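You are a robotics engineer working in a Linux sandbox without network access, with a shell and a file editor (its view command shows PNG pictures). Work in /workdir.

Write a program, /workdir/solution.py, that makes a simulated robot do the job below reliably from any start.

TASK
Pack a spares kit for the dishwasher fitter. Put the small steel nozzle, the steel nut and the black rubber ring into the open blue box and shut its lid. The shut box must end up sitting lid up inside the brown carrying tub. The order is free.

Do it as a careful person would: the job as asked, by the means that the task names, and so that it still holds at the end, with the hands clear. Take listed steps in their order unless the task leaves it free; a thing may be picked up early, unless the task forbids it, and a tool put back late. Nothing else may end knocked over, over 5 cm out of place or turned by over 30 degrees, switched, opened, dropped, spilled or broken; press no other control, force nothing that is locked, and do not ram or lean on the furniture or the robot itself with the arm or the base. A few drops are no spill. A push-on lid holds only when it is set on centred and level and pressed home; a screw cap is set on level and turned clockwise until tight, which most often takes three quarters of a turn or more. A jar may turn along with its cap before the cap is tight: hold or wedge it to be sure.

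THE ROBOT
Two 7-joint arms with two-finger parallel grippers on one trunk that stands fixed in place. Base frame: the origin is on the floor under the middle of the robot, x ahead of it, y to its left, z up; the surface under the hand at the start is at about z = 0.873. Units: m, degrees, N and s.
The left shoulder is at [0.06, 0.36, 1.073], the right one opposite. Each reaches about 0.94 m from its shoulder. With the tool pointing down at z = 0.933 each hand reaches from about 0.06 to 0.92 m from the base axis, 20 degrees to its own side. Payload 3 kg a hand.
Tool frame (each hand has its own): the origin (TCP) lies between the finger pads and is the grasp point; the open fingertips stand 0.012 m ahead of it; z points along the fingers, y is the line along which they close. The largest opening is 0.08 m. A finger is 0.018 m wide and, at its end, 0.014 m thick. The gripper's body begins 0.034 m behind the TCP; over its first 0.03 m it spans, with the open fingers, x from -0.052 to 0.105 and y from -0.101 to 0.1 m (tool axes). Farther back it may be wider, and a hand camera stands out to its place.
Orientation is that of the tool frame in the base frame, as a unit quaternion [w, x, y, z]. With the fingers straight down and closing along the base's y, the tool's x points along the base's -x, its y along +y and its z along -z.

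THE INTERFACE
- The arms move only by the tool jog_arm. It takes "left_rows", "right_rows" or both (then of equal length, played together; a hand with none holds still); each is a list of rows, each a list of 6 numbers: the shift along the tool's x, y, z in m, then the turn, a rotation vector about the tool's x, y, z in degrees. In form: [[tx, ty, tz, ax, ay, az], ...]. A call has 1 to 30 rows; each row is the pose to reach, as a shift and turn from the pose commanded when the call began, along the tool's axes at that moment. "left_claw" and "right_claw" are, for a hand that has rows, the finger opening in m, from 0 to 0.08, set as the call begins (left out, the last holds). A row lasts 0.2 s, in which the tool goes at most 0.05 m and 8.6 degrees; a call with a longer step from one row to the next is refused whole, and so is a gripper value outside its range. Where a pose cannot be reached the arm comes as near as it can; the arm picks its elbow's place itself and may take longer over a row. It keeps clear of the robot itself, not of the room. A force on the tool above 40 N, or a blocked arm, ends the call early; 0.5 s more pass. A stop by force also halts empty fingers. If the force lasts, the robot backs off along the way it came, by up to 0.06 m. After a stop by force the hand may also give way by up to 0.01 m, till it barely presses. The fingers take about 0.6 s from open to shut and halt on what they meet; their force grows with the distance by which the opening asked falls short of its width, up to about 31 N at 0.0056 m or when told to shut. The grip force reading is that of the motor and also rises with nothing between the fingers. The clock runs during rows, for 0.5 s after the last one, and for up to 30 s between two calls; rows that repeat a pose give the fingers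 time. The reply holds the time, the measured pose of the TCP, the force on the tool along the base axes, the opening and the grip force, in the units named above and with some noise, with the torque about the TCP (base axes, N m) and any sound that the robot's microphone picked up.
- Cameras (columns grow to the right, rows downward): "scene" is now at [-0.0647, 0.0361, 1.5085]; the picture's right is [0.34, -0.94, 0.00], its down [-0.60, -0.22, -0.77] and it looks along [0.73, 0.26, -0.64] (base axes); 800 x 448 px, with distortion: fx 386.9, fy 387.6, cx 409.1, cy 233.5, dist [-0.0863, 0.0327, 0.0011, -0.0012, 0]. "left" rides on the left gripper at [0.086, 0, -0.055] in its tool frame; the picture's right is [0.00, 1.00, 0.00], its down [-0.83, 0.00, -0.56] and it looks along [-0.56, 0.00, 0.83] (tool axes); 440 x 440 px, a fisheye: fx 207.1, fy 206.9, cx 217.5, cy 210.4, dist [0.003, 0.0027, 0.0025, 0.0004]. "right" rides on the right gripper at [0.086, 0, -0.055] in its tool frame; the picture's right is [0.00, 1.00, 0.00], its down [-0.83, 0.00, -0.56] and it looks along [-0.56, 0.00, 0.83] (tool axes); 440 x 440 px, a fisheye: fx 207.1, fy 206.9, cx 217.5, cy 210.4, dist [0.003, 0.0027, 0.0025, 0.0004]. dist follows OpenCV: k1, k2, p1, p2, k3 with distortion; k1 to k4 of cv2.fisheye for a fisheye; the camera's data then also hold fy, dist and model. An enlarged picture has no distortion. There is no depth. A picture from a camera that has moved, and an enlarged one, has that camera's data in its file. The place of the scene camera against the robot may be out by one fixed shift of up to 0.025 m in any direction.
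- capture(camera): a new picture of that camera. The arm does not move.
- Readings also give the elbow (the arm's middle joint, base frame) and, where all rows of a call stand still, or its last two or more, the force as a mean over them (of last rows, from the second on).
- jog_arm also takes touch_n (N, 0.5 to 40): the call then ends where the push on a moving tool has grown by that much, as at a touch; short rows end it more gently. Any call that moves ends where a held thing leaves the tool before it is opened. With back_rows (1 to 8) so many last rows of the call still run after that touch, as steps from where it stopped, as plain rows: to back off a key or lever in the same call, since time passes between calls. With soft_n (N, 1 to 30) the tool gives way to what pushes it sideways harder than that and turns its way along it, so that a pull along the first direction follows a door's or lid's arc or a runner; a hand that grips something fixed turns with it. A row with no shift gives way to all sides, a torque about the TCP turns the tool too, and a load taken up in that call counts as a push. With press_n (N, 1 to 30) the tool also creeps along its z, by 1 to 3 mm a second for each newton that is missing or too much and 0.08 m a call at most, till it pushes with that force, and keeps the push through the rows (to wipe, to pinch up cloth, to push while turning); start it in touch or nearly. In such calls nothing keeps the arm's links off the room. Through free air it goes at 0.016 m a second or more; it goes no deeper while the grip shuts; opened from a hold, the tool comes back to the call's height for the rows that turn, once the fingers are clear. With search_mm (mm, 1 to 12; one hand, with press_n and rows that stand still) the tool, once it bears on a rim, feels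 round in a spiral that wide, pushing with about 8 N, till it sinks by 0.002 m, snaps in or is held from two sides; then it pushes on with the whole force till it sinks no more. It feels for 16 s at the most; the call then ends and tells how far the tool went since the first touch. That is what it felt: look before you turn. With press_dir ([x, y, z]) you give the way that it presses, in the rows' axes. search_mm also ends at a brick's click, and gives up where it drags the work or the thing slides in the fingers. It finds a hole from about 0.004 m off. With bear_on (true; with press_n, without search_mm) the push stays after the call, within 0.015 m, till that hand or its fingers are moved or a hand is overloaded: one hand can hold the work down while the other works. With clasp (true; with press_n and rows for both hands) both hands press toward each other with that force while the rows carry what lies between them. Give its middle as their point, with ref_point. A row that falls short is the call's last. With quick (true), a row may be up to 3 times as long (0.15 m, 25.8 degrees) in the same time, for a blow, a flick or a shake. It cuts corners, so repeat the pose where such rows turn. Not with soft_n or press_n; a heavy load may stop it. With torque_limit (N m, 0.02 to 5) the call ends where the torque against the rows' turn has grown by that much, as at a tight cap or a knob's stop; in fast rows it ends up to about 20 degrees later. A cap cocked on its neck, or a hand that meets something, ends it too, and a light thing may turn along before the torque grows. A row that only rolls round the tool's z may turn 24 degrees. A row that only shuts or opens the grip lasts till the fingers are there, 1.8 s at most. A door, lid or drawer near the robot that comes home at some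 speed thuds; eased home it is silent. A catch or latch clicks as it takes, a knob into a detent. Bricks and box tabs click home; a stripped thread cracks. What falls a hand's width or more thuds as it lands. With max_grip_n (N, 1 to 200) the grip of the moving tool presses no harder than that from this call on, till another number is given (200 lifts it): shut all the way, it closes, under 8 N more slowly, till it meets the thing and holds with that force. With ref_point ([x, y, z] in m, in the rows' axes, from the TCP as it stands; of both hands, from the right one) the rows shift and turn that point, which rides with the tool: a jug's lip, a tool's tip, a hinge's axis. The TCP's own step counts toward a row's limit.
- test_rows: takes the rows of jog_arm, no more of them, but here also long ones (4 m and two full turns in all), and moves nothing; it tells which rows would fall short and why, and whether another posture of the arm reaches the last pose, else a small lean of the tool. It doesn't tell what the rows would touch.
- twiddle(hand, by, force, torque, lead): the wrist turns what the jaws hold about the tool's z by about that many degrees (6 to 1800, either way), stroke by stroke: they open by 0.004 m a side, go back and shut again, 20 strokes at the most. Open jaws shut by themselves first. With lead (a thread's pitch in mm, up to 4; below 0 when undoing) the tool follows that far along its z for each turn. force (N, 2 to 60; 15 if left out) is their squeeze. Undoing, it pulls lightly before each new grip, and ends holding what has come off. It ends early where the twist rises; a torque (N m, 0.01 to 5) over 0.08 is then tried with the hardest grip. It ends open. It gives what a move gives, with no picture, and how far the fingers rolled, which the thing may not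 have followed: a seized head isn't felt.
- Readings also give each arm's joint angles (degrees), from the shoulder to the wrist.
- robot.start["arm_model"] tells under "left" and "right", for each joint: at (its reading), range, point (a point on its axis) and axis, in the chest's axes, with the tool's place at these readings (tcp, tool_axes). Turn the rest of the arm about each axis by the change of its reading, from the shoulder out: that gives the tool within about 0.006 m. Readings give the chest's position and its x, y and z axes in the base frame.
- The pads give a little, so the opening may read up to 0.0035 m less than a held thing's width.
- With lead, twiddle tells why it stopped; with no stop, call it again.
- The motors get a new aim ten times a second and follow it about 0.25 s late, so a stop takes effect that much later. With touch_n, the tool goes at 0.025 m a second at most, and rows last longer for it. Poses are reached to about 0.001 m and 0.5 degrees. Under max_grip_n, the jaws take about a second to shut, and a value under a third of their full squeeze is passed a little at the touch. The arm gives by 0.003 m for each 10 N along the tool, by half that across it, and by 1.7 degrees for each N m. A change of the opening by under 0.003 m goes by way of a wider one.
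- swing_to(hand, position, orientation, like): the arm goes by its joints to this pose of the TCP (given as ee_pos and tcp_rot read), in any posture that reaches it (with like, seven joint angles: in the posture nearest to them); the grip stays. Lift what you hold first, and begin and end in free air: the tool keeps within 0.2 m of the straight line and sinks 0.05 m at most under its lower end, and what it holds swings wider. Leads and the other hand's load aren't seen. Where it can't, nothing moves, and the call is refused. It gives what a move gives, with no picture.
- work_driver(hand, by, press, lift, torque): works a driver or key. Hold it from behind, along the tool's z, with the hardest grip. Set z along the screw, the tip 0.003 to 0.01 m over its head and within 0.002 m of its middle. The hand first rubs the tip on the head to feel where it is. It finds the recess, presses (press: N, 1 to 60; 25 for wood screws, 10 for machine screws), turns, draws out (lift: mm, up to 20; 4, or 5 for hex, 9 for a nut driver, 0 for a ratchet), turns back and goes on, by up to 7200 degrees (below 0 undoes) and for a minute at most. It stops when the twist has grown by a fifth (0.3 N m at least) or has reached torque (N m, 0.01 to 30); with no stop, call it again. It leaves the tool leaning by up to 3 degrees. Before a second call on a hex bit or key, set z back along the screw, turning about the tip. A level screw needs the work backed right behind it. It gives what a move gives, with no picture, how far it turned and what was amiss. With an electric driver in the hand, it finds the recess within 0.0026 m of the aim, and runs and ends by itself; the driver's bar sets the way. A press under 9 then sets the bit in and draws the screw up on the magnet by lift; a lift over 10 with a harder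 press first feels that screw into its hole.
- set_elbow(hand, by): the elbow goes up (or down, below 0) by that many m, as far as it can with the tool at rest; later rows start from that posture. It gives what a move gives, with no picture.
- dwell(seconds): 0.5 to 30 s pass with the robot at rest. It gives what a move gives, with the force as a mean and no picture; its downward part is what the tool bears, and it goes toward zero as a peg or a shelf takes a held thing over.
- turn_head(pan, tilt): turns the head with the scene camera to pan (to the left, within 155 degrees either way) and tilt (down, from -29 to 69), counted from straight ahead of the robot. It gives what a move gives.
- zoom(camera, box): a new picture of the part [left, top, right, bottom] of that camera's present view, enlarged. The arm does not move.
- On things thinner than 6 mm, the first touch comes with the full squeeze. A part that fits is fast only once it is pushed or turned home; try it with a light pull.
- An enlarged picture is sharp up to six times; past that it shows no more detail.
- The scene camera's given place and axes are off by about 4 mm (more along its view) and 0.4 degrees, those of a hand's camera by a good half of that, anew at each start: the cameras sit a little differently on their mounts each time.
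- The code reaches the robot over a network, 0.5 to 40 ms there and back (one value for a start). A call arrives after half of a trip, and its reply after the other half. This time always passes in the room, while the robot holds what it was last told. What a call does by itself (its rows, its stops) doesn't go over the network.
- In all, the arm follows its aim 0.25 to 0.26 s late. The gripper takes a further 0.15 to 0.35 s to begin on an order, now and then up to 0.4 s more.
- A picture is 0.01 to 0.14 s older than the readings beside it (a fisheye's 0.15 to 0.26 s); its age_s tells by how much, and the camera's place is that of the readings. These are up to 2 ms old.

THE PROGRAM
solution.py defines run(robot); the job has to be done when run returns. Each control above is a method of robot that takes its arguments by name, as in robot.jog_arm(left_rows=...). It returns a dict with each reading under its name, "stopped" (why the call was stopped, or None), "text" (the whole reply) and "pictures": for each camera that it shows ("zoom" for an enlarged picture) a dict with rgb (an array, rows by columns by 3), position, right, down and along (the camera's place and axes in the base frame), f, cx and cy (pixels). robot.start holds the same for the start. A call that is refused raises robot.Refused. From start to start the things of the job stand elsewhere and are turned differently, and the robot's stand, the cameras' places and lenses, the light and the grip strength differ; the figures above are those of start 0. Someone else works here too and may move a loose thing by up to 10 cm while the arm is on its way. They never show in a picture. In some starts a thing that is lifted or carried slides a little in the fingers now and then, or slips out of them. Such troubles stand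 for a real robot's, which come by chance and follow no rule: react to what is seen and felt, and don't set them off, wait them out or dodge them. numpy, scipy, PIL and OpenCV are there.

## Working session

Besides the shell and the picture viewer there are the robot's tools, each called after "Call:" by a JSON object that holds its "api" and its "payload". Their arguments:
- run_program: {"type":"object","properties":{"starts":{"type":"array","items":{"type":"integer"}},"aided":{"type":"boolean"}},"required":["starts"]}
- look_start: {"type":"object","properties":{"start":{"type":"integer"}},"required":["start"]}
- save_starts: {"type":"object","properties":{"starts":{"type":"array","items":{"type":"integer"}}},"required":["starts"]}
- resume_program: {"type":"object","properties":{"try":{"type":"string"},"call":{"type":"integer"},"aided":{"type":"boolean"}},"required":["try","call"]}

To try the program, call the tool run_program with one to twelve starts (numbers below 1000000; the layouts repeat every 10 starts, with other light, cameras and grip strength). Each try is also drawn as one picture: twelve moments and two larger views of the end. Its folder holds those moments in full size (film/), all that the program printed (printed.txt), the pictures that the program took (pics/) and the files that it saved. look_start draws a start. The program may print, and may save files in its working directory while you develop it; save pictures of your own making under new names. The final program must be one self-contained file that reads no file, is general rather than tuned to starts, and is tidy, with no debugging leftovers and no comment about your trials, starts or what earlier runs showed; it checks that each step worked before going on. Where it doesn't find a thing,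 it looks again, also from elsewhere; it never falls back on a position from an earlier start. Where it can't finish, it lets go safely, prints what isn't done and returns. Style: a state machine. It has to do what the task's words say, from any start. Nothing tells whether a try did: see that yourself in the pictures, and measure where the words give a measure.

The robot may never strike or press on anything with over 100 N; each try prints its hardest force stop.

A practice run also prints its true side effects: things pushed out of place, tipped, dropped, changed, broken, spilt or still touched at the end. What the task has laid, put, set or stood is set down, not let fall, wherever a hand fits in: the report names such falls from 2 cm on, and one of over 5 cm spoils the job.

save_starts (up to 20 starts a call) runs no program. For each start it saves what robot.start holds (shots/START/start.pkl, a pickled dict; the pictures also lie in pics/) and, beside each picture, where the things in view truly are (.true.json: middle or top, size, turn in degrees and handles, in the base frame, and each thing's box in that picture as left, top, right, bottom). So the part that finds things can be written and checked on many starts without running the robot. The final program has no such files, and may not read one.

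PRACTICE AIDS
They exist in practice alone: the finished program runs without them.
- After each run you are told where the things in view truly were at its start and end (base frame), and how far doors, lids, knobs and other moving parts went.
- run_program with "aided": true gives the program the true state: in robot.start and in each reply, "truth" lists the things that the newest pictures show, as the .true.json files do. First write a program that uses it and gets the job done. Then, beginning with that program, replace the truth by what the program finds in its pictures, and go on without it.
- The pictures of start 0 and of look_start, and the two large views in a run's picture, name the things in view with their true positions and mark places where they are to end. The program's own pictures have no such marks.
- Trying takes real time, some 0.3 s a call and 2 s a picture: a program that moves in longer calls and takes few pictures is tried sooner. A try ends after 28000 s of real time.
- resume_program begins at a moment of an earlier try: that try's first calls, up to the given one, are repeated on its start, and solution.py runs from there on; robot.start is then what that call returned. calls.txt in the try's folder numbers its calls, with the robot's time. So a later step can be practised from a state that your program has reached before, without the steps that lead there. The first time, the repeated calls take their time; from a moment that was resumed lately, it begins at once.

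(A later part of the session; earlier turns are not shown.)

```bash
cd /workdir/dev; sed -n 1,300p p4_job.py
```

```text
# ---------------------------------------------------------------------------------------------
# Moving the arms
# ---------------------------------------------------------------------------------------------

ROWS_PER_CALL = 30
FULL_GRIP, RIB_GRIP, LOOSE_GRIP, RING_GRIP = 200, 10, 6, 1  # N; a harder squeeze folds the ring


class Setback(Exception):
    """A step of the job didn't work."""


class Impasse(Setback):
    """No free way was found for the next step."""


class Slip(Setback):
    """The held thing seems to have left the fingers."""


class Arms:
    """The two arms and their cameras, driven by poses in the base frame."""

    def __init__(self, robot):
        self.robot = robot
        self.readings = dict(robot.start)
        self.clicked = False

    def call(self, control, **arguments):
        try:
            reply = getattr(self.robot, control)(**arguments)
        except self.robot.Refused as refusal:
            raise Setback(f"{control} was refused: {refusal}") from refusal
        self.readings.update(reply)
        self.clicked |= "click" in str(reply.get("heard"))
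        return reply

    def pose(self, hand):
        axes = Rotation.from_quat(np.roll(self.readings[hand + "_tcp_rot"], -1)).as_matrix()
        pose = np.r_[self.readings[hand + "_ee_pos"],
                     Rotation.from_matrix(axes @ FINGERS_DOWN).as_euler("ZXY", degrees=True)]
        wound = bearing(hand, pose) + SIDE[hand] * self.readings[hand + "_joint angles"][-1]
        pose[3] = wound + wrap(pose[3] - wound)
        return pose

    def opening(self, hand):
        return self.readings[hand + "_grip_width"]

    def play(self, hand, steps, opening=None, **options):
        """Moves through the poses, one a row. Tells whether a touch that was asked for ended it."""
        if opening is not None:
            options[hand + "_claw"] = float(opening)
        for first in range(0, len(steps), ROWS_PER_CALL):
            poses, now = np.array(steps[first:first + ROWS_PER_CALL]), self.pose(hand)
            axes = tool_axes(now)
            turns = Rotation.from_matrix(axes.T @ tool_axes(poses)).as_rotvec(degrees=True)
            rows = np.hstack([(poses[:, :3] - now[:3]) @ axes, turns]).tolist()
            stopped = self.call("jog_arm", **{hand + "_rows": rows}, **options)["stopped"]
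            if stopped and "as much as was asked" in stopped:
                return True
            if stopped:
                raise (Slip if "left the tool" in stopped else Setback)(stopped)
        return False

    def follow(self, hand, way, opening=None):
        """Moves along the way, more slowly where it is low, and with a pause at each corner."""
        way = [self.pose(hand), *way]
        steps = []
        for a, b in zip(way, way[1:]):
            if not np.allclose(a, b, atol=1e-4):
                steps += [*in_steps([a, b], 0.04 if min(a[2], b[2]) >= FREE_Z else 0.025, 7.0), b]
        self.play(hand, steps + [way[-1]], opening)
        if np.linalg.norm(self.pose(hand)[:3] - way[-1][:3]) > 0.015:
            raise Setback(f"the {hand} hand fell short of its goal")

    def feel(self, hand, goal, step=0.005, force=4.0):
        """Moves slowly toward the goal. Tells whether it touched something on the way."""
        return self.play(hand, [*in_steps([self.pose(hand), goal], step, 3.0), goal], touch_n=force)

    def ease_off(self, hand):
        """Lifts the fingertips off what they bear on, so that the jaws can move freely."""
        self.play(hand, [raised(self.pose(hand), 0.0015)])

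    def raise_elbow(self, hand):
        """Brings back the posture that the model assumes; the elbow drifts as the hand moves about."""
        self.call("set_elbow", hand=hand, by=0.3)

    def set_jaws(self, hand, opening, force=FULL_GRIP):
        """Opens or shuts the jaws. Rubber that gives way between them is taken for a slip, so
        the order is then given again."""
        for _ in range(3):
            with suppress(Slip):
                self.play(hand, [self.pose(hand)] * 5, opening, max_grip_n=force)
                return

    def look(self, hand):
        picture = self.call("capture", camera=hand)["pictures"][hand]
        return View(picture, self.pose(hand), self.opening(hand))

    def look_closer(self, hand, view, middle, half):
        """An enlarged view of a level square that the hand's present view shows."""
        reach = half + PATCH_MARGIN
        pixels = view.pixels(middle + np.array(list(product((-reach, 0, reach), (-reach, 0, reach), [0]))))
        size = min(np.ptp(pixels, axis=0).max(), min(view.shape) - 1)
        corner = np.clip((pixels.min(axis=0) + pixels.max(axis=0) - size) / 2, 0, min(view.shape) - size)
        box = [int(edge) for edge in (*corner, *(corner + size))]
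        picture = self.call("zoom", camera=hand, box=box)["pictures"]["zoom"]
        return View(picture, self.pose(hand), self.opening(hand), view.white)


# ---------------------------------------------------------------------------------------------
# The job
# ---------------------------------------------------------------------------------------------

MOST_SETBACKS, MOST_STEPS, MOST_VIEWPOINTS = 14, 200, 12
TILE_HALF = 0.09
OVERVIEWS = [[("left", 0.56, 0.36), ("left", 0.6, 0.08), ("right", 0.48, -0.16), ("right", 0.6, -0.42)],
             [("right", 0.68, -0.2), ("right", 0.46, -0.52), ("left", 0.46, 0.15), ("left", 0.68, 0.3)]]
SCORE_FROM_AFAR, SCORE_FROM_NEAR = 0.45, 0.36
HELD_WIDTHS = {"box": (0.0015, 0.012), "ring": (0.006, 0.06), "nut": (0.006, 0.037),
               "nozzle": (0.006, 0.037)}


def shift_between(stance, other):
    """How far the ends of a box in one stance lie from those in the other."""
    ends = np.array([[BOX_RIM[0], 0, 0], [-BOX_RIM[0], 0, 0]])
    return np.linalg.norm(to_world(stance, ends) - to_world(other, ends), axis=1).max()


class Job:
    """The state machine. Each state is a method that returns the next state, or None at the end."""

    def __init__(self, robot):
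        self.arms = Arms(robot)
        self.scene = None
        self.hand = "left"  # the one in use; the other waits aside
        self.move = None
        self.holding = False
        self.set_down = set()  # the parts that were set down in the box, as against fallen into it
        self.unseen = set()  # those of them that the last look into the box didn't show
        self.misses = []  # places where a part was thought to be and wasn't
        self.lid_pushed = False  # as against fallen shut
        self.latched = False
        self.setbacks = 0
        self.aim = REST[self.hand]  # the pose that a hand was last sent to
        self.failures = ()

    def run(self):
        state = self.survey
        for _ in range(MOST_STEPS):
            try:
                DEBUG("STATE", state.__name__)
                state = state()
            except Setback as setback:
                print(f"{state.__name__}: {setback}")
                self.setbacks += 4 if isinstance(setback, Impasse) else 1
                if not isinstance(setback, Slip):
                    self.failures += (self.aim,)
                state = self.recover if self.setbacks <= MOST_SETBACKS else None
            if state is None:
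                break
        self.stand_clear()
        self.report()

    # The states

    def survey(self):
        """Finds the counter's edges, the tub, the box and the small things, all anew."""
        views = []
        for viewpoints in OVERVIEWS:
            for hand, x, y in viewpoints:
                self.go(hand, np.array([x, y, 1.24, 0, 0, 0]))
                views.append(self.arms.look(hand))
            tub = find_tub(views)
            found = None if tub is None else find_box(views, tub)
            if found:
                break
        else:
            print("The tub and the box, standing on its base, were not both found.")
            return None
        scene = Scene(find_lip(views), tub, *found, failures=self.failures)
        earlier = self.scene or scene
        if scene.lid:
            self.lid_pushed = self.latched = False
        elif abs(wrap(scene.box[3] - earlier.box[3])) > 90:
            scene = scene.with_box_reversed()
        self.scene = scene
        self.search([scene.box[:3]] + [thing.place for thing in earlier.loose])
        return self.choose

    def choose(self):
        """Decides what is to be done next."""
        scene = self.scene
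        placed, complete = scene.in_tub(scene.box), self.set_down == set(PARTS)
        if not scene.lid:
            if placed and complete and (self.lid_pushed or not plan_lid_lift(scene)):
                return None if self.latched else self.press_lid
            return self.lift_lid
        if scene.lid < LID_OPEN and not (placed and complete) and plan_lid_push(scene, shutting=False):
            return self.widen_lid
        for part in scene.parts:
            if scene.in_box(part.place):
                self.move = plan_packing(scene, part)
                if self.move:
                    return self.reach
                self.set_down.add(part.kind)
                self.scene = scene.with_packed(part)
                return self.choose
        if placed and not scene.parts:
            return self.push_lid if complete else None
        self.move = self.plan(plan_next_move, "move a part or the box")
        return self.reach

    def reach(self):
        """Brings the open hand over the thing and makes sure of where it is."""
        move, part = self.move, self.move.load.part
        DEBUG("move", move.hand, part.kind if part else "box", move.take, move.leave, part and part.upright)
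        empty = Load(part_opening(part) if part else WALL_OPENING)
        self.go(move.hand, backed_off(move.take, STANDOFF), empty)
        if part:
            seen = self.find_again(part)
            self.scene = self.scene.with_loose(seen)
            take = move.take + np.r_[seen.place - part.place, 0, 0, 0]
            self.move = replace(move, take=take, load=replace(move.load, part=seen))
            rest = self.scene.without(part.kind)
        else:
            take = self.realigned(move.take)
            self.move, rest = replace(move, take=take), self.scene
        DEBUG("shift", take - move.take, clearance(rest, move.hand, take[None], empty))
        if clearance(rest, move.hand, take[None], empty)[0] < -0.004:
            return self.choose
        return self.grip

    def grip(self):
        """Goes down by touch, shuts the jaws and lifts the thing."""
        hand, take, part = self.move.hand, self.move.take, self.move.load.part
        self.arms.follow(hand, [backed_off(take, STANDOFF)])
        if self.arms.feel(hand, backed_off(take, 0.004)):
            raise Setback("the fingers met something on their way down")
        if not part:
            self.arms.feel(hand, take, 0.001)
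        elif self.arms.feel(hand, raised(take, -0.005), 0.0007, 2.5) and part.kind != "ring":
            self.arms.ease_off(hand)
        self.squeeze()
        if not self.holds():
            self.misses.append(take[:3])
            self.release()
            raise Setback("what is between the jaws is not as wide as it should be")
        self.holding = True
        if part:
            self.set_down.discard(part.kind)
            self.scene = self.scene.without(part.kind)
        self.arms.follow(hand, [backed_off(take, STANDOFF)])
        return self.carry

    def carry(self):
        """Takes the thing to just over its new place; for a part, makes sure of the box there."""
        move = self.move
        if not self.holds():
            raise Setback("the thing didn't come up with the hand")
        self.go(move.hand, backed_off(move.leave, STANDOFF), move.load)
        if move.load.part:
            self.move = replace(move, leave=self.realigned(move.leave))
        if not self.holds():
            raise Setback("the thing was lost on the way")
        return self.put_down

    def put_down(self):
        """Lowers the thing until it stands, and lets go."""
        hand, leave, load = self.move.hand, self.move.leave, self.move.load
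        self.arms.follow(hand, [backed_off(leave, STANDOFF)])
        self.lower(leave)
        if not -0.006 < self.arms.pose(hand)[2] - leave[2] < 0.016:
            raise Setback("the thing didn't come to stand at the height of its place")
        if load.part:
            self.set_down.add(load.part.kind)
            self.scene = self.scene.with_packed(replace(load.part, place=leave[:3]))
        else:
            self.scene = replace(self.scene, box=stance_under(leave, load.box_grip))
        self.release()
        if not load.part and self.scene.lacks(set(PARTS) - self.set_down):
            return self.survey
        return self.inspect

    def inspect(self):
        """Looks from above whether the box, its lid, what is in it and the tub are as they should be."""
        scene = self.scene
        floor = to_world(scene.box, list(product(np.linspace(-0.07, 0.07, 5), (-0.035, 0, 0.035), [0.015])))
        viewpoint = plan_viewpoint(replace(scene, lid=LID_OPEN), floor, 1.0, self.hand)
        if not viewpoint:
            raise Setback("the box can't be looked into")
        self.go(*viewpoint[:2])
        view = self.arms.look(self.hand)
        self.check_box(view, 0.04, LID_ANGLES)
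        tub = find_tub([view], scene.tub) if scene.in_tub(scene.box) else None
        if tub is not None and shift_between(tub, scene.tub) > 0.03:
            raise Setback("the tub has been moved")
        if scene.lid and self.set_down:
```

```bash
cd /workdir/dev; sed -n 300,600p p4_job.py; cat dbg.py; cat summ.py
```

```text
        if scene.lid and self.set_down:
            sightings = self.sight(view, self.scene.box[:3] + BOX_FLOOR * UP)
            self.scene = replace(self.scene, packed=[])
            for thing in likeliest([(score, thing) for score, thing in sightings
                                    if thing.kind in self.set_down and self.scene.in_box(thing.place)]):
                self.scene = self.scene.with_packed(thing)
            unseen_before, self.unseen = self.unseen, self.scene.lacks(self.set_down)
            if self.unseen - unseen_before:
                raise Setback("a part that was set down is not to be seen in the box")
        return self.choose

    def push_lid(self):
        """Pushes the lid over from behind."""
        self.arms.clicked = False
        self.sweep(*self.plan(plan_lid_push, "get behind the lid"))
        self.scene, self.lid_pushed = replace(self.scene, lid=0.0), True
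        return self.inspect

    def widen_lid(self):
        """Pushes back a lid that has tipped part of the way over."""
        self.sweep(*plan_lid_push(self.scene, shutting=False))
        self.scene = replace(self.scene, lid=LID_OPEN)
        return self.inspect

    def press_lid(self):
        """Presses the lid home over its catch; harder if no click was heard or it stands high."""
        hand, pose = self.plan(plan_lid_press, "press the lid")
        self.go(hand, backed_off(pose, STANDOFF), Load(0))
        for force in (8, 16, 24):
            self.arms.feel(hand, backed_off(pose, 0.008))
            touched = self.arms.feel(hand, raised(pose, -0.012), 0.001, force)
            self.latched = touched and abs(self.arms.pose(hand)[2] - pose[2] + 0.0015) < 0.003
            DEBUG("press", force, touched, self.arms.pose(hand)[2] - pose[2], self.arms.clicked)
            self.arms.follow(hand, [backed_off(pose, 0.02)])
            if self.latched and self.arms.clicked:
                break
        self.arms.follow(hand, [backed_off(pose, STANDOFF)])
        if not self.latched:
            self.lid_pushed = False
            raise Setback("the lid is not all the way down")
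        return self.inspect

    def lift_lid(self):
        """Opens a lid that has fallen shut before its time. The fingers feel for the lid's front,
        which also squares the box up to them."""
        hand, way = self.plan(plan_lid_lift, "open the lid")
        self.go(hand, backed_off(way[0], STANDOFF), Load(WIDEST_OPENING))
        way = self.realigned(way)
        if self.arms.feel(hand, way[0]):
            raise Setback("the fingers met something on their way to the lid's rib")
        self.arms.feel(hand, way[1] + 0.4 * (way[1] - way[0]), 0.002)
        shift = (self.arms.pose(hand) - way[1]) * [1, 1, 0, 0, 0, 0]
        self.scene = replace(self.scene, box=self.scene.box + shift[:4])
        self.arms.set_jaws(hand, 0, RIB_GRIP)
        if abs(self.arms.opening(hand) - RIB_LENGTH) > 0.004:
            self.arms.set_jaws(hand, WIDEST_OPENING)
            self.arms.feel(hand, way[0])
            self.scene = self.scene.with_box_reversed()
            raise Setback("the lid's rib is not on this side of the box")
        try:
            self.arms.play(hand, in_steps(way[1:] + shift, 0.008, 3))
        finally:
            self.arms.set_jaws(hand, WIDEST_OPENING)
        self.arms.follow(hand, [backed_off(self.arms.pose(hand), STANDOFF)])
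        self.scene = replace(self.scene, lid=LID_OPEN)
        return self.survey if self.scene.lacks(set(PARTS) - self.set_down) else self.inspect

    def recover(self):
        """After a setback: sets down what the hand still holds, draws back and starts over."""
        self.put_back()
        self.withdraw()
        return self.survey

    # Looking

    def search(self, likely):
        """Looks over the counter, the box and the tub until all the small things are found or
        nothing is left to see. It begins round the likely places."""
        bare = self.scene
        wanted = set(SIZES) if bare.lid else set(SIZES) - self.set_down
        spots = np.array(list(product(bare.lip_x + np.arange(0.02, LIP_TO_RAIL, 0.02),
                                      np.arange(-0.74, 0.7, 0.02), [COUNTER_Z + 0.015])))
        weights = sum(1 / (0.06 + np.sum((spots - place) ** 2, axis=1)) for place in likely)
        weights[bare.in_tub(spots)] /= 1 if bare.in_tub(bare.box) else 5
        sightings = []
        for _ in range(MOST_VIEWPOINTS):
            viewpoint = plan_viewpoint(bare, spots, weights, self.hand)
            if not viewpoint:
                return
            hand, pose, shown = viewpoint
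            self.go(hand, pose)
            view = self.arms.look(hand)
            seen = np.zeros(len(spots), bool)
            for middle, inside in plan_tiles(spots[shown], weights[shown], TILE_HALF):
                sightings += self.sight(view, np.r_[middle[:2], COUNTER_Z])
                self.scene = bare
                for thing in likeliest([each for each in sightings if each[1].kind in wanted]):
                    packed = thing.kind in self.set_down and bare.in_box(thing.place)
                    self.scene = self.scene.with_packed(thing) if packed else self.scene.with_loose(thing)
                if not self.scene.lacks(wanted) and not any(map(self.is_doubtful, self.scene.parts)):
                    return
                seen[np.flatnonzero(shown)[inside]] = True
            spots, weights = spots[~seen], weights[~seen]

    def sight(self, view, middle):
        """What an enlarged part of the view shows, as pairs of score and thing. Each miss at a
        place halves the scores there, and the third rules it out."""
        closer = self.arms.look_closer(self.hand, view, middle, TILE_HALF)
        sightings = (sight_upright(closer, self.scene, middle, TILE_HALF, SCORE_FROM_AFAR)
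                     + sight_fallen(closer, self.scene, middle, TILE_HALF))
        DEBUG("tile", middle, *[x for s, t in sightings for x in (t.kind + "~" * (not t.upright), s, t.place[:2])])
        return [(score / 2 ** self.misses_at(thing), thing) for score, thing in sightings
                if 0 < thing.place[0] - self.scene.lip_x < LIP_TO_RAIL and self.misses_at(thing) < 3]

    def misses_at(self, thing):
        return sum(np.linalg.norm((thing.place - place)[:2]) < 0.012 for place in self.misses)

    def is_doubtful(self, part):
        """Whether it is worth looking on for something more like the part."""
        return self.misses_at(part) > 0 or not (part.upright or self.setbacks)

    def find_again(self, part):
        """The part as it is seen from just above it. From there the counter mirrors the white
        hand, which hides a fallen part; one that only shows from afar is taken as it showed."""
        if not part.upright:
            return part
        closer = self.arms.look_closer(self.hand, self.arms.look(self.hand), part.place, 0.02)
        sightings = sight_upright(closer, self.scene, part.place, 0.02, SCORE_FROM_NEAR)
        DEBUG("near", *[x for s, t in sightings for x in (t.kind, s, t.place[:2])])
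        for thing in likeliest(sightings):
            if thing.kind == part.kind:
                return thing
        if self.misses_at(part):
            return part
        self.misses.append(part.place)
        raise Setback(f"the {part.kind} is no longer where it was seen")

    def check_box(self, view, leeway, lids):
        """Makes sure that the box and its lid are about as they should be, and notes just where."""
        scene = self.scene
        found = find_box([view], scene.tub, scene.box, lids)
        if not found or shift_between(found[0], scene.box) > leeway or found[1] != scene.lid:
            raise Setback("the box or its lid is not where it should be")
        self.scene = replace(scene, box=found[0])

    def realigned(self, poses):
        """Poses that were planned against the box, corrected by a look at it from the hand."""
        local = pose_against(self.scene.box, poses)
        self.check_box(self.arms.look(self.hand), 0.02, [self.scene.lid])
        return pose_at(self.scene.box, local)

    # Handling

    def plan(self, planner, purpose):
        """What the planner finds, using up some of the safety margins only if it has to."""
        for slack in (0.0, 0.006):
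            self.scene = replace(self.scene, slack=slack)
            found = planner(self.scene)
            if found:
                return found
        raise Impasse(f"no free way was found to {purpose}")

    def go(self, hand, goal, load=None):
        """Brings a hand to the goal on a free way, once the other one is out of the way."""
        other = OTHER[hand]
        if np.linalg.norm(self.arms.pose(other)[:3] - REST[other][:3]) > 0.03:
            self.travel(other, REST[other])
            self.arms.raise_elbow(other)
        self.hand, self.aim = hand, goal
        self.travel(hand, goal, load)

    def travel(self, hand, goal, load=None):
        """Brings a hand to the goal. It comes down by touch, in case something has been moved."""
        start = self.arms.pose(hand)
        opening = None if self.holding or not load else load.opening
        load = load or Load(self.arms.opening(hand))
        way = route_with_leeway(self.scene, hand, start, goal, load)
        if way is None:
            legs = [route_with_leeway(self.scene, hand, *leg, load)
                    for leg in ((start, REST[hand]), (REST[hand], goal))]
            if self.holding or not all(legs):
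                raise Setback(f"no free way was found for the {hand} hand")
            way = legs[0] + legs[1]
        descent = goal[2] < min(way[-2][2], FREE_Z)
        self.arms.follow(hand, way[1:-1] if descent else way[1:], opening)
        if descent and self.arms.feel(hand, goal):
            raise Setback("something is in the way down")

    def sweep(self, hand, way):
        """Brings the shut fingers to the start of a way round the hinge, and along it."""
        self.go(hand, backed_off(way[0], STANDOFF), Load(0))
        if self.arms.feel(hand, way[0]):
            raise Setback("the fingers met something on their way to the lid")
        self.arms.play(hand, in_steps([self.arms.pose(hand), *way[1:]], 0.01, 3))
        self.arms.follow(hand, [backed_off(way[-1], STANDOFF)])

    def squeeze(self):
        self.arms.set_jaws(self.hand, 0, RING_GRIP if self.move.load.kind == "ring" else FULL_GRIP)

    def holds(self):
        """Whether what is between the jaws is about as wide as the thing that is being moved."""
        least, most = HELD_WIDTHS[self.move.load.kind]
        return least < self.arms.opening(self.hand) < most

    def lower(self, pose):
        """Lowers the held thing by touch to about the pose. The box may have twisted in the fingers,
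        so it is settled in a loose grip; the ring is not pressed down, or it may fold round a finger."""
        hand, kind = self.hand, self.move.load.kind
        if not self.arms.feel(hand, backed_off(pose, 0.008), 0.004):
            self.arms.feel(hand, backed_off(pose, 0.001 if kind == "ring" else -0.008), 0.001)
        if kind == "box":
            self.arms.set_jaws(hand, 0, LOOSE_GRIP)
            self.arms.feel(hand, backed_off(pose, -0.002), 0.0015, 14)

    def release(self):
        """Opens the jaws and draws the hand back."""
        load = self.move.load
        opening = min(max(load.opening + (0.006 if load.part else 0), self.arms.opening(self.hand) + 0.006),
                      WIDEST_OPENING)
        if load.part:
            self.arms.ease_off(self.hand)
        self.arms.set_jaws(self.hand, opening)
        if self.arms.opening(self.hand) < opening - 0.004:
            self.arms.set_jaws(self.hand, opening)
        self.holding = False
        self.arms.follow(self.hand, [backed_off(self.arms.pose(self.hand), STANDOFF)])

    def put_back(self):
        """Sets a held thing down where it was taken, or failing that right under the hand."""
        if not self.still_holding():
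            return
        place = self.move.take
        try:
            self.arms.feel(self.hand, backed_off(self.arms.pose(self.hand), STANDOFF / 2))
            self.travel(self.hand, backed_off(place, STANDOFF), self.move.load)
        except Setback:
            if not self.still_holding():
                return
            place = raised(self.arms.pose(self.hand), place[2] - self.arms.pose(self.hand)[2])
        self.lower(place)
        self.note_load_below()
        self.release()

    def still_holding(self):
        """Squeezes again to tell whether the thing is still in the hand."""
        if self.holding:
            self.squeeze()
            self.arms.call("dwell", seconds=2)
            self.holding = self.arms.opening(self.hand) > HELD_WIDTHS[self.move.load.kind][0]
            if not self.holding:
                self.note_load_below()
        return self.holding

    def note_load_below(self):
        """Notes that the thing that the hand held is now somewhere under it."""
        pose, load = self.arms.pose(self.hand), self.move.load
        if load.part:
            place = np.r_[pose[:2], self.scene.level(pose[:3])]
            self.scene = self.scene.with_loose(replace(load.part, place=place))
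        else:
            x, y, _, yaw = stance_under(pose, load.box_grip)
            self.scene = replace(self.scene, box=np.array([x, y, COUNTER_Z, yaw]))

    def withdraw(self):
        """Takes the empty hand up and aside, by touch if the model shows no free way."""
        hand, pose = self.hand, self.arms.pose(self.hand)
        if pose[2] < FREE_Z:
            self.arms.feel(hand, backed_off(pose, STANDOFF))
            try:
                self.travel(hand, REST[hand])
            except Setback:
                pose = self.arms.pose(hand)
                self.arms.feel(hand, raised(pose, FREE_Z + 0.01 - pose[2]), force=10)
        self.arms.set_jaws(hand, WALL_OPENING)

    def stand_clear(self):
        for step in (self.put_back, self.withdraw, lambda: self.go(self.hand, REST[self.hand])):
            try:
                step()
            except Setback as setback:
                print(f"standing clear: {setback}")

    def report(self):
        inside = self.set_down - {part.kind for part in self.scene.parts} if self.scene else set()
        undone = [f"the {kind} is not in the box" for kind in PARTS if kind not in inside]
        if self.scene is None or not self.scene.in_tub(self.scene.box):
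            undone.append("the box is not in the tub")
        if not self.latched:
            undone.append("the lid is not pressed shut")
        for kind in self.unseen & inside:
            print(f"The {kind} was set down in the box, but couldn't be made out there afterwards.")
        print("Not done: " + "; ".join(undone) + "." if undone else "The kit is packed, shut and in the tub.")


def run(robot):
    Job(robot).run()


import pickle, time
_OUT = open("trace.txt", "w")
def _fmt(x):
    if isinstance(x, np.ndarray): return "[" + " ".join(f"{v:.3f}" if abs(v) < 2 else f"{v:.1f}" for v in x.ravel()) + "]"
    if isinstance(x, (float, np.floating)): return f"{x:.3f}"
    return str(x)
def DEBUG(*a):
    _OUT.write(" ".join(_fmt(x) for x in a) + "\n"); _OUT.flush()
_LOG = []
_call = Arms.call
def _logged(self, control, **k):
    r = _call(self, control, **k)
    _LOG.append((control, k, r))
    if control == "jog_arm":
        h = "left" if "left_rows" in k else "right"
        ex = {a: str(b)[:120] for a, b in r.items() if a not in self.robot.start and "mean" not in a and "allow" not in a and "stop" not in a}
        DEBUG("  ", len(_LOG) - 1, r["t"], h[0], self.pose(h), "F", r[h + "_contact_force"], "w", r[h + "_grip_width"], r[h + "_finger_force"], (r["stopped"] or "")[:100], ex or "")
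    else: DEBUG("  ", len(_LOG) - 1, control, k.get("box", ""))
    return r
Arms.call = _logged
_print = print
def print(*a):
    DEBUG("PRINT", *a); _print(len(_LOG) - 1, *a)
_run = run
def run(robot):
    _LOG.append(("start", {}, robot.start)); t = time.process_time()
    try: _run(robot)
    finally:
        pickle.dump(_LOG, open("log.pkl", "wb"))
        _print("cpu", round(time.process_time() - t), "pics", sum(l[0] in ("zoom", "capture") for l in _LOG))
import sys,re,glob,numpy as np
for d in sorted(sum((glob.glob(f'/workdir/runs/{a}*') for a in sys.argv[1:]),[])):
    out=[]; L=open(d+'/trace.txt').read().split('\n'); st=''
    for l in L:
        if l.startswith('STATE'): st=l[6:]
        if l.startswith('move'):
            w=l.split(); nums=[np.array(x.split(),float) for x in re.findall(r'\[([^\]]*)\]',l)]; lv=nums[1]
            out.append(f'| {w[1][0]}.{w[2]}'+(f'^{nums[0][5]:.0f}' if nums[0][5] else ''))
        if l.startswith('shift'):
            n=np.array(re.findall(r'\[([^\]]*)\]',l)[0].split(),float); s=np.hypot(*n[:2])*1000
            if s>5: out.append(f's{s:.0f}')
        if st=='put_down' and 'as much as' in l:
            z=float(re.findall(r'\[([^\]]*)\]',l)[0].split()[2]); e=(z-lv[2])*1000
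            if abs(e)>2.5: out.append(f'z{e:+.0f}')
        if l.startswith('PRINT') and 'kit is packed' not in l: out.append('!'+l[6:].replace('stopped in row','row').replace('; the commanded pose is now the measured one','')[:60])
        if l.startswith('STATE lift_lid'): out.append('| OPEN')
    print(d.split('/')[-1],' '.join(out))
```

```bash
cd /workdir; mkdir -p dev/v4a; cp dev/p1_model.py dev/p2_plan.py dev/p3_see.py dev/p4_job.py dev/v4a/; dev/build.sh; wc -l solution.py; tail -5 solution.py
```

```text
1682 solution.py
    _LOG.append(("start", {}, robot.start)); t = time.process_time()
    try: _run(robot)
    finally:
        pickle.dump(_LOG, open("log.pkl", "wb"))
        _print("cpu", round(time.process_time() - t), "pics", sum(l[0] in ("zoom", "capture") for l in _LOG))
```

Call:
{"api": "run_program", "payload": {"starts": [62,63,64,65,66,67,68,69,70,71,72,73]}}

```text
start 62: the program ran to its end; ended at 285 s after 125 calls; force stops 0; side effects: none; picture: runs/043_start62/film.png
truly, at the start (base frame, m): rinse nozzle middle [0.47, 0.05, 0.885], turned -171.0 degrees; lunch box middle [0.718, -0.005, 0.894], turned -68.0 degrees; wash arm nut middle [0.538, -0.097, 0.881], turned 72.0 degrees; drain seal middle [0.632, -0.299, 0.876], turned 143.0 degrees; clearing tub middle [0.666, 0.424, 0.938], turned -74.0 degrees; lunch box lid middle [0.821, 0.038, 0.983], turned to 105.0 degrees (shut 0.0, open 105.0); levelling foot middle [0.774, -0.227, 0.894], turned -90.0 degrees
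truly, at the end (base frame, m): rinse nozzle middle [0.735, 0.34, 0.894], turned 92.0 degrees; lunch box middle [0.695, 0.332, 0.899], turned -164.0 degrees; wash arm nut middle [0.745, 0.373, 0.89], turned -25.0 degrees; drain seal middle [0.655, 0.332, 0.885], turned 50.0 degrees; clearing tub middle [0.666, 0.424, 0.938], turned -74.0 degrees; lunch box lid middle [0.694, 0.334, 0.945], turned to -0.0 degrees (shut 0.0, open 105.0)
truly, parts that move: lunch box lid turns from 0 (shut) to 105 (open) degrees: 105 at the start, -0 to 105 on the way, -0 at the end
125 The kit is packed, shut and in the tub.
cpu 42 pics 29

start 63: the program ran to its end; ended at 390 s after 167 calls; force stops 0; side effects: none; picture: runs/043_start63/film.png
truly, at the start (base frame, m): rinse nozzle middle [0.388, -0.007, 0.885], turned -129.0 degrees; lunch box middle [0.685, -0.115, 0.894], turned 44.0 degrees; wash arm nut middle [0.453, -0.111, 0.881], turned 1.0 degrees; drain seal middle [0.586, -0.39, 0.876], turned 72.0 degrees; clearing tub middle [0.555, 0.333, 0.938], turned -107.0 degrees; lunch box lid middle [0.607, -0.034, 0.983], turned to 105.0 degrees (shut 0.0, open 105.0)
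truly, at the end (base frame, m): rinse nozzle middle [0.583, 0.324, 0.894], turned -123.0 degrees; lunch box middle [0.56, 0.356, 0.899], turned 73.0 degrees; wash arm nut middle [0.556, 0.306, 0.89], turned 178.0 degrees; drain seal middle [0.583, 0.388, 0.885], turned 96.0 degrees; clearing tub middle [0.555, 0.333, 0.938], turned -107.0 degrees; lunch box lid middle [0.563, 0.355, 0.945], turned to -0.0 degrees (shut 0.0, open 105.0)
truly, parts that move: lunch box lid turns from 0 (shut) to 105 (open) degrees: 105 at the start, -0 to 105 on the way, -0 at the end
36 carry: stopped in row 19 (right hand): the held thing left the tool; the commanded pose is now the measured one
167 The kit is packed, shut and in the tub.
cpu 71 pics 48

start 64: the program ran to its end; ended at 350 s after 137 calls; force stops 0; side effects: none; picture: runs/043_start64/film.png
truly, at the start (base frame, m): rinse nozzle middle [0.547, -0.06, 0.885], turned -16.0 degrees; lunch box middle [0.572, -0.234, 0.894], turned 89.0 degrees; wash arm nut middle [0.494, -0.395, 0.881], turned 139.0 degrees; drain seal middle [0.517, -0.46, 0.876], turned -174.0 degrees; clearing tub middle [0.547, 0.247, 0.938], turned -87.0 degrees; lunch box lid middle [0.46, -0.232, 0.983], turned to 105.0 degrees (shut 0.0, open 105.0)
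truly, at the end (base frame, m): rinse nozzle middle [0.574, 0.248, 0.894], turned 12.0 degrees; lunch box middle [0.542, 0.243, 0.899], turned 3.0 degrees; wash arm nut middle [0.592, 0.223, 0.89], turned 137.0 degrees; drain seal middle [0.512, 0.228, 0.885], turned -172.0 degrees; clearing tub middle [0.547, 0.247, 0.938], turned -87.0 degrees; lunch box lid middle [0.543, 0.24, 0.945], turned to -0.0 degrees (shut 0.0, open 105.0)
truly, parts that move: lunch box lid turns from 0 (shut) to 105 (open) degrees: 105 at the start, -0 to 105 on the way, -0 at the end
137 The kit is packed, shut and in the tub.
cpu 82 pics 37

start 65: the program ran to its end; ended at 408 s after 177 calls; force stops 0; side effects: none; picture: runs/043_start65/film.png
truly, at the start (base frame, m): rinse nozzle middle [0.53, -0.303, 0.885], turned 146.0 degrees; lunch box middle [0.764, -0.236, 0.894], turned 103.0 degrees; wash arm nut middle [0.487, -0.205, 0.881], turned -70.0 degrees; drain seal middle [0.591, -0.456, 0.876], turned -135.0 degrees; clearing tub middle [0.585, 0.318, 0.938], turned -105.0 degrees; lunch box lid middle [0.655, -0.261, 0.983], turned to 105.0 degrees (shut 0.0, open 105.0)
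truly, at the end (base frame, m): rinse nozzle middle [0.55, 0.372, 0.892], turned 63.0 degrees; lunch box middle [0.589, 0.339, 0.899], turned -105.0 degrees; wash arm nut middle [0.635, 0.414, 0.897], turned 47.0 degrees; drain seal middle [0.579, 0.389, 0.885], turned 19.0 degrees; clearing tub middle [0.585, 0.318, 0.938], turned -105.0 degrees; lunch box lid middle [0.587, 0.34, 0.945], turned to -0.0 degrees (shut 0.0, open 105.0)
truly, parts that move: lunch box lid turns from 0 (shut) to 105 (open) degrees: 105 at the start, -0 to 105 on the way, -0 at the end
102 carry: the thing didn't come up with the hand
177 The kit is packed, shut and in the tub.
cpu 77 pics 54

start 66: the program ran to its end; ended at 306 s after 136 calls; force stops 0; side effects: none; picture: runs/043_start66/film.png
truly, at the start (base frame, m): rinse nozzle middle [0.574, -0.425, 0.885], turned 12.0 degrees; lunch box middle [0.685, -0.26, 0.894], turned 84.0 degrees; wash arm nut middle [0.441, -0.189, 0.881], turned 0.0 degrees; drain seal middle [0.807, -0.416, 0.876], turned -78.0 degrees; clearing tub middle [0.655, 0.159, 0.938], turned 86.0 degrees; lunch box lid middle [0.574, -0.248, 0.983], turned to 105.0 degrees (shut 0.0, open 105.0)
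truly, at the end (base frame, m): rinse nozzle middle [0.625, 0.163, 0.894], turned -14.0 degrees; lunch box middle [0.655, 0.159, 0.899], turned -3.0 degrees; wash arm nut middle [0.604, 0.141, 0.89], turned -84.0 degrees; drain seal middle [0.697, 0.146, 0.885], turned -34.0 degrees; clearing tub middle [0.655, 0.159, 0.938], turned 87.0 degrees; lunch box lid middle [0.655, 0.156, 0.945], turned to -0.0 degrees (shut 0.0, open 105.0)
truly, parts that move: lunch box lid turns from 0 (shut) to 105 (open) degrees: 105 at the start, -0 to 105 on the way, -0 at the end
136 The kit is packed, shut and in the tub.
cpu 48 pics 37

start 67: the program ran to its end; ended at 326 s after 144 calls; force stops 0; side effects: none; picture: runs/043_start67/film.png
truly, at the start (base frame, m): rinse nozzle middle [0.558, -0.194, 0.885], turned -77.0 degrees; lunch box middle [0.761, -0.211, 0.894], turned 177.0 degrees; wash arm nut middle [0.414, -0.145, 0.881], turned -167.0 degrees; drain seal middle [0.57, -0.423, 0.876], turned 85.0 degrees; clearing tub middle [0.624, 0.155, 0.938], turned -8.0 degrees; lunch box lid middle [0.756, -0.323, 0.983], turned to 105.0 degrees (shut 0.0, open 105.0)
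truly, at the end (base frame, m): rinse nozzle middle [0.622, 0.181, 0.894], turned -90.0 degrees; lunch box middle [0.644, 0.159, 0.899], turned 172.0 degrees; wash arm nut middle [0.584, 0.184, 0.89], turned -134.0 degrees; drain seal middle [0.685, 0.166, 0.885], turned 45.0 degrees; clearing tub middle [0.624, 0.155, 0.938], turned -8.0 degrees; lunch box lid middle [0.644, 0.162, 0.945], turned to -0.0 degrees (shut 0.0, open 105.0)
truly, parts that move: lunch box lid turns from 0 (shut) to 105 (open) degrees: 105 at the start, -0 to 105 on the way, -0 at the end
144 The kit is packed, shut and in the tub.
cpu 51 pics 41

start 68: the program ran to its end; ended at 295 s after 128 calls; force stops 0; side effects: none; picture: runs/043_start68/film.png
truly, at the start (base frame, m): rinse nozzle middle [0.439, -0.297, 0.885], turned -9.0 degrees; lunch box middle [0.632, -0.222, 0.894], turned 78.0 degrees; wash arm nut middle [0.626, -0.466, 0.881], turned -144.0 degrees; drain seal middle [0.792, -0.39, 0.876], turned 177.0 degrees; clearing tub middle [0.69, 0.2, 0.938], turned -98.0 degrees; lunch box lid middle [0.522, -0.2, 0.983], turned to 105.0 degrees (shut 0.0, open 105.0)
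truly, at the end (base frame, m): rinse nozzle middle [0.717, 0.231, 0.894], turned 51.0 degrees; lunch box middle [0.692, 0.221, 0.899], turned 82.0 degrees; wash arm nut middle [0.722, 0.27, 0.89], turned -144.0 degrees; drain seal middle [0.709, 0.178, 0.885], turned 164.0 degrees; clearing tub middle [0.69, 0.2, 0.938], turned -98.0 degrees; lunch box lid middle [0.694, 0.221, 0.945], turned to -0.0 degrees (shut 0.0, open 105.0)
truly, parts that move: lunch box lid turns from 0 (shut) to 105 (open) degrees: 105 at the start, -0 to 105 on the way, -0 at the end
128 The kit is packed, shut and in the tub.
cpu 44 pics 31

start 69: the program ran to its end; ended at 311 s after 136 calls; force stops 0; side effects: none; picture: runs/043_start69/film.png
truly, at the start (base frame, m): rinse nozzle middle [0.468, -0.004, 0.885], turned -125.0 degrees; lunch box middle [0.668, -0.237, 0.894], turned -145.0 degrees; wash arm nut middle [0.474, -0.185, 0.881], turned 169.0 degrees; drain seal middle [0.543, -0.45, 0.876], turned -25.0 degrees; clearing tub middle [0.537, 0.293, 0.938], turned -89.0 degrees; lunch box lid middle [0.733, -0.328, 0.983], turned to 105.0 degrees (shut 0.0, open 105.0)
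truly, at the end (base frame, m): rinse nozzle middle [0.535, 0.29, 0.894], turned 81.0 degrees; lunch box middle [0.528, 0.296, 0.899], turned -179.0 degrees; wash arm nut middle [0.581, 0.318, 0.89], turned 129.0 degrees; drain seal middle [0.485, 0.306, 0.885], turned -62.0 degrees; clearing tub middle [0.537, 0.293, 0.938], turned -89.0 degrees; lunch box lid middle [0.528, 0.298, 0.945], turned to -0.0 degrees (shut 0.0, open 105.0)
truly, parts that move: lunch box lid turns from 0 (shut) to 105 (open) degrees: 105 at the start, -0 to 105 on the way, -0 at the end
136 The kit is packed, shut and in the tub.
cpu 47 pics 34

start 70: the program ran to its end; ended at 369 s after 157 calls; force stops 0; side effects: none; picture: runs/043_start70/film.png
truly, at the start (base frame, m): rinse nozzle middle [0.512, 0.023, 0.885], turned 102.0 degrees; lunch box middle [0.647, -0.067, 0.894], turned 114.0 degrees; wash arm nut middle [0.416, -0.21, 0.881], turned -173.0 degrees; drain seal middle [0.445, -0.27, 0.876], turned 76.0 degrees; clearing tub middle [0.65, 0.35, 0.938], turned -86.0 degrees; lunch box lid middle [0.545, -0.112, 0.983], turned to 105.0 degrees (shut 0.0, open 105.0); levelling foot middle [0.724, -0.39, 0.894], turned -90.0 degrees
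truly, at the end (base frame, m): rinse nozzle middle [0.674, 0.379, 0.894], turned 141.0 degrees; lunch box middle [0.659, 0.352, 0.899], turned -176.0 degrees; wash arm nut middle [0.706, 0.364, 0.89], turned 128.0 degrees; drain seal middle [0.62, 0.356, 0.885], turned 143.0 degrees; clearing tub middle [0.65, 0.35, 0.938], turned -86.0 degrees; lunch box lid middle [0.659, 0.355, 0.945], turned to -0.0 degrees (shut 0.0, open 105.0)
truly, parts that move: lunch box lid turns from 0 (shut) to 105 (open) degrees: 105 at the start, -0 to 105 on the way, -0 at the end
157 The kit is packed, shut and in the tub.
cpu 59 pics 38

start 71: the program ran to its end; ended at 354 s after 152 calls; force stops 0; side effects: none; picture: runs/043_start71/film.png
truly, at the start (base frame, m): rinse nozzle middle [0.554, -0.099, 0.885], turned -155.0 degrees; lunch box middle [0.744, -0.11, 0.894], turned 53.0 degrees; wash arm nut middle [0.556, -0.351, 0.881], turned -78.0 degrees; drain seal middle [0.748, -0.417, 0.876], turned -98.0 degrees; clearing tub middle [0.634, 0.369, 0.938], turned 179.0 degrees; lunch box lid middle [0.655, -0.042, 0.983], turned to 105.0 degrees (shut 0.0, open 105.0)
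truly, at the end (base frame, m): rinse nozzle middle [0.644, 0.401, 0.894], turned -153.0 degrees; lunch box middle [0.638, 0.373, 0.899], turned -91.0 degrees; wash arm nut middle [0.616, 0.427, 0.89], turned 141.0 degrees; drain seal middle [0.63, 0.328, 0.885], turned -146.0 degrees; clearing tub middle [0.634, 0.369, 0.938], turned 179.0 degrees; lunch box lid middle [0.635, 0.373, 0.945], turned to -0.0 degrees (shut 0.0, open 105.0)
truly, parts that move: lunch box lid turns from 0 (shut) to 105 (open) degrees: 105 at the start, -0 to 105 on the way, -0 at the end
152 The kit is packed, shut and in the tub.
cpu 60 pics 38

start 72: the program ran to its end; ended at 281 s after 126 calls; force stops 0; side effects: none; picture: runs/043_start72/film.png
truly, at the start (base frame, m): rinse nozzle middle [0.47, 0.05, 0.885], turned -171.0 degrees; lunch box middle [0.718, -0.005, 0.894], turned -68.0 degrees; wash arm nut middle [0.538, -0.097, 0.881], turned 72.0 degrees; drain seal middle [0.632, -0.299, 0.876], turned 143.0 degrees; clearing tub middle [0.666, 0.424, 0.938], turned -74.0 degrees; lunch box lid middle [0.821, 0.037, 0.983], turned to 105.0 degrees (shut 0.0, open 105.0)
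truly, at the end (base frame, m): rinse nozzle middle [0.719, 0.328, 0.894], turned 105.0 degrees; lunch box middle [0.694, 0.323, 0.899], turned -163.0 degrees; wash arm nut middle [0.743, 0.361, 0.89], turned -25.0 degrees; drain seal middle [0.655, 0.321, 0.885], turned 50.0 degrees; clearing tub middle [0.666, 0.424, 0.938], turned -74.0 degrees; lunch box lid middle [0.693, 0.326, 0.945], turned to -0.0 degrees (shut 0.0, open 105.0)
truly, parts that move: lunch box lid turns from 0 (shut) to 105 (open) degrees: 105 at the start, -0 to 105 on the way, -0 at the end
126 The kit is packed, shut and in the tub.
cpu 45 pics 30

start 73: the program ran to its end; ended at 403 s after 186 calls; force stops 0; side effects: none; picture: runs/043_start73/film.png
truly, at the start (base frame, m): rinse nozzle middle [0.388, -0.007, 0.885], turned -129.0 degrees; lunch box middle [0.685, -0.115, 0.894], turned 44.0 degrees; wash arm nut middle [0.453, -0.111, 0.881], turned 1.0 degrees; drain seal middle [0.586, -0.39, 0.876], turned 72.0 degrees; clearing tub middle [0.555, 0.333, 0.938], turned -107.0 degrees; lunch box lid middle [0.607, -0.034, 0.983], turned to 105.0 degrees (shut 0.0, open 105.0); levelling foot middle [0.674, -0.444, 0.894], turned -90.0 degrees
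truly, at the end (base frame, m): rinse nozzle middle [0.538, 0.361, 0.892], turned 57.0 degrees; lunch box middle [0.568, 0.35, 0.899], turned 73.0 degrees; wash arm nut middle [0.504, 0.301, 0.89], turned 149.0 degrees; drain seal middle [0.55, 0.42, 0.885], turned 143.0 degrees; clearing tub middle [0.555, 0.333, 0.938], turned -107.0 degrees; lunch box lid middle [0.571, 0.349, 0.945], turned to -0.0 degrees (shut 0.0, open 105.0)
truly, parts that move: lunch box lid turns from 0 (shut) to 105 (open) degrees: 105 at the start, -0 to 105 on the way, -0 at the end
104 carry: stopped in row 10 (right hand): the held thing left the tool; the commanded pose is now the measured one
186 The kit is packed, shut and in the tub.
cpu 83 pics 64
```

```bash
cd /workdir; python dev/summ.py 043; ls runs/043_start65; grep -n "STATE\|PRINT\|move" runs/043_start65/trace.txt | sed -n 1,80p
```

```text
043_start62 | r.ring | r.nut | l.nozzle s6 | l.box
043_start63 | r.ring^-12 s6 !carry: row 19 (right hand): the held thing left the tool | r.ring^-12 | r.nut^-12 z+4 | r.nozzle^12 | r.box
043_start64 | r.box | r.ring | r.nut | r.nozzle^-12
043_start65 | r.ring^12 | r.nut^12 | r.nozzle | r.box^-12 !carry: the thing didn't come up with the hand | r.box^-12 s6
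043_start66 | r.ring^-12 | r.nut^12 | r.nozzle^-12 z+4 | r.box
043_start67 | r.ring s6 | r.nut s9 | r.nozzle | l.box^-12
043_start68 | r.ring^12 | r.nut^12 | r.nozzle^-12 | r.box^-12
043_start69 | r.ring | r.nut | r.nozzle^-12 | l.box s7
043_start70 | l.box s9 | l.ring | l.nut^-12 | r.nozzle | l.box
043_start71 | r.ring^-12 | r.nut^12 | r.nozzle^-12 | r.box | l.box
043_start72 | r.ring | r.nut | l.nozzle s8 | l.box
043_start73 | r.ring^-12 | r.nut^-12 z+6 | r.nozzle^12 | r.box s8 !carry: row 10 (right hand): the held thing left the tool | r.box s10
calls.txt
film
film.png
log.pkl
pics
printed.txt
solution.py
trace.txt
1:STATE survey
38:STATE choose
39:STATE reach
40:move right ring [0.592 -0.456 0.888 30.0 0.000 12.0] [0.792 -0.269 0.892 38.1 0.000 12.0] True
48:STATE grip
54:STATE carry
59:STATE put_down
66:STATE inspect
72:STATE choose
73:STATE reach
74:move right nut [0.487 -0.204 0.888 60.0 0.000 12.0] [0.758 -0.175 0.892 62.9 0.000 12.0] True
82:STATE grip
89:STATE carry
94:STATE put_down
101:STATE inspect
107:STATE choose
108:STATE reach
109:move right nozzle [0.530 -0.303 0.886 75.0 0.000 0.000] [0.788 -0.198 0.890 168.3 0.000 0.000] True
117:STATE grip
124:STATE carry
130:STATE put_down
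137:STATE inspect
143:STATE choose
144:STATE reach
145:move right box [0.714 -0.142 0.903 193.3 8.5 -12.0] [0.585 0.234 0.908 -15.2 8.5 -12.0] None
151:STATE grip
157:STATE carry
158:PRINT carry: the thing didn't come up with the hand
159:STATE recover
167:STATE survey
208:STATE choose
209:STATE reach
210:move right box [0.714 -0.138 0.903 188.3 8.5 -12.0] [0.586 0.234 0.908 -15.4 8.5 -12.0] None
217:STATE grip
223:STATE carry
227:STATE put_down
235:STATE inspect
245:STATE choose
246:STATE push_lid
252:STATE inspect
257:STATE choose
258:STATE press_lid
266:STATE inspect
271:STATE choose
274:PRINT The kit is packed, shut and in the tub.
```

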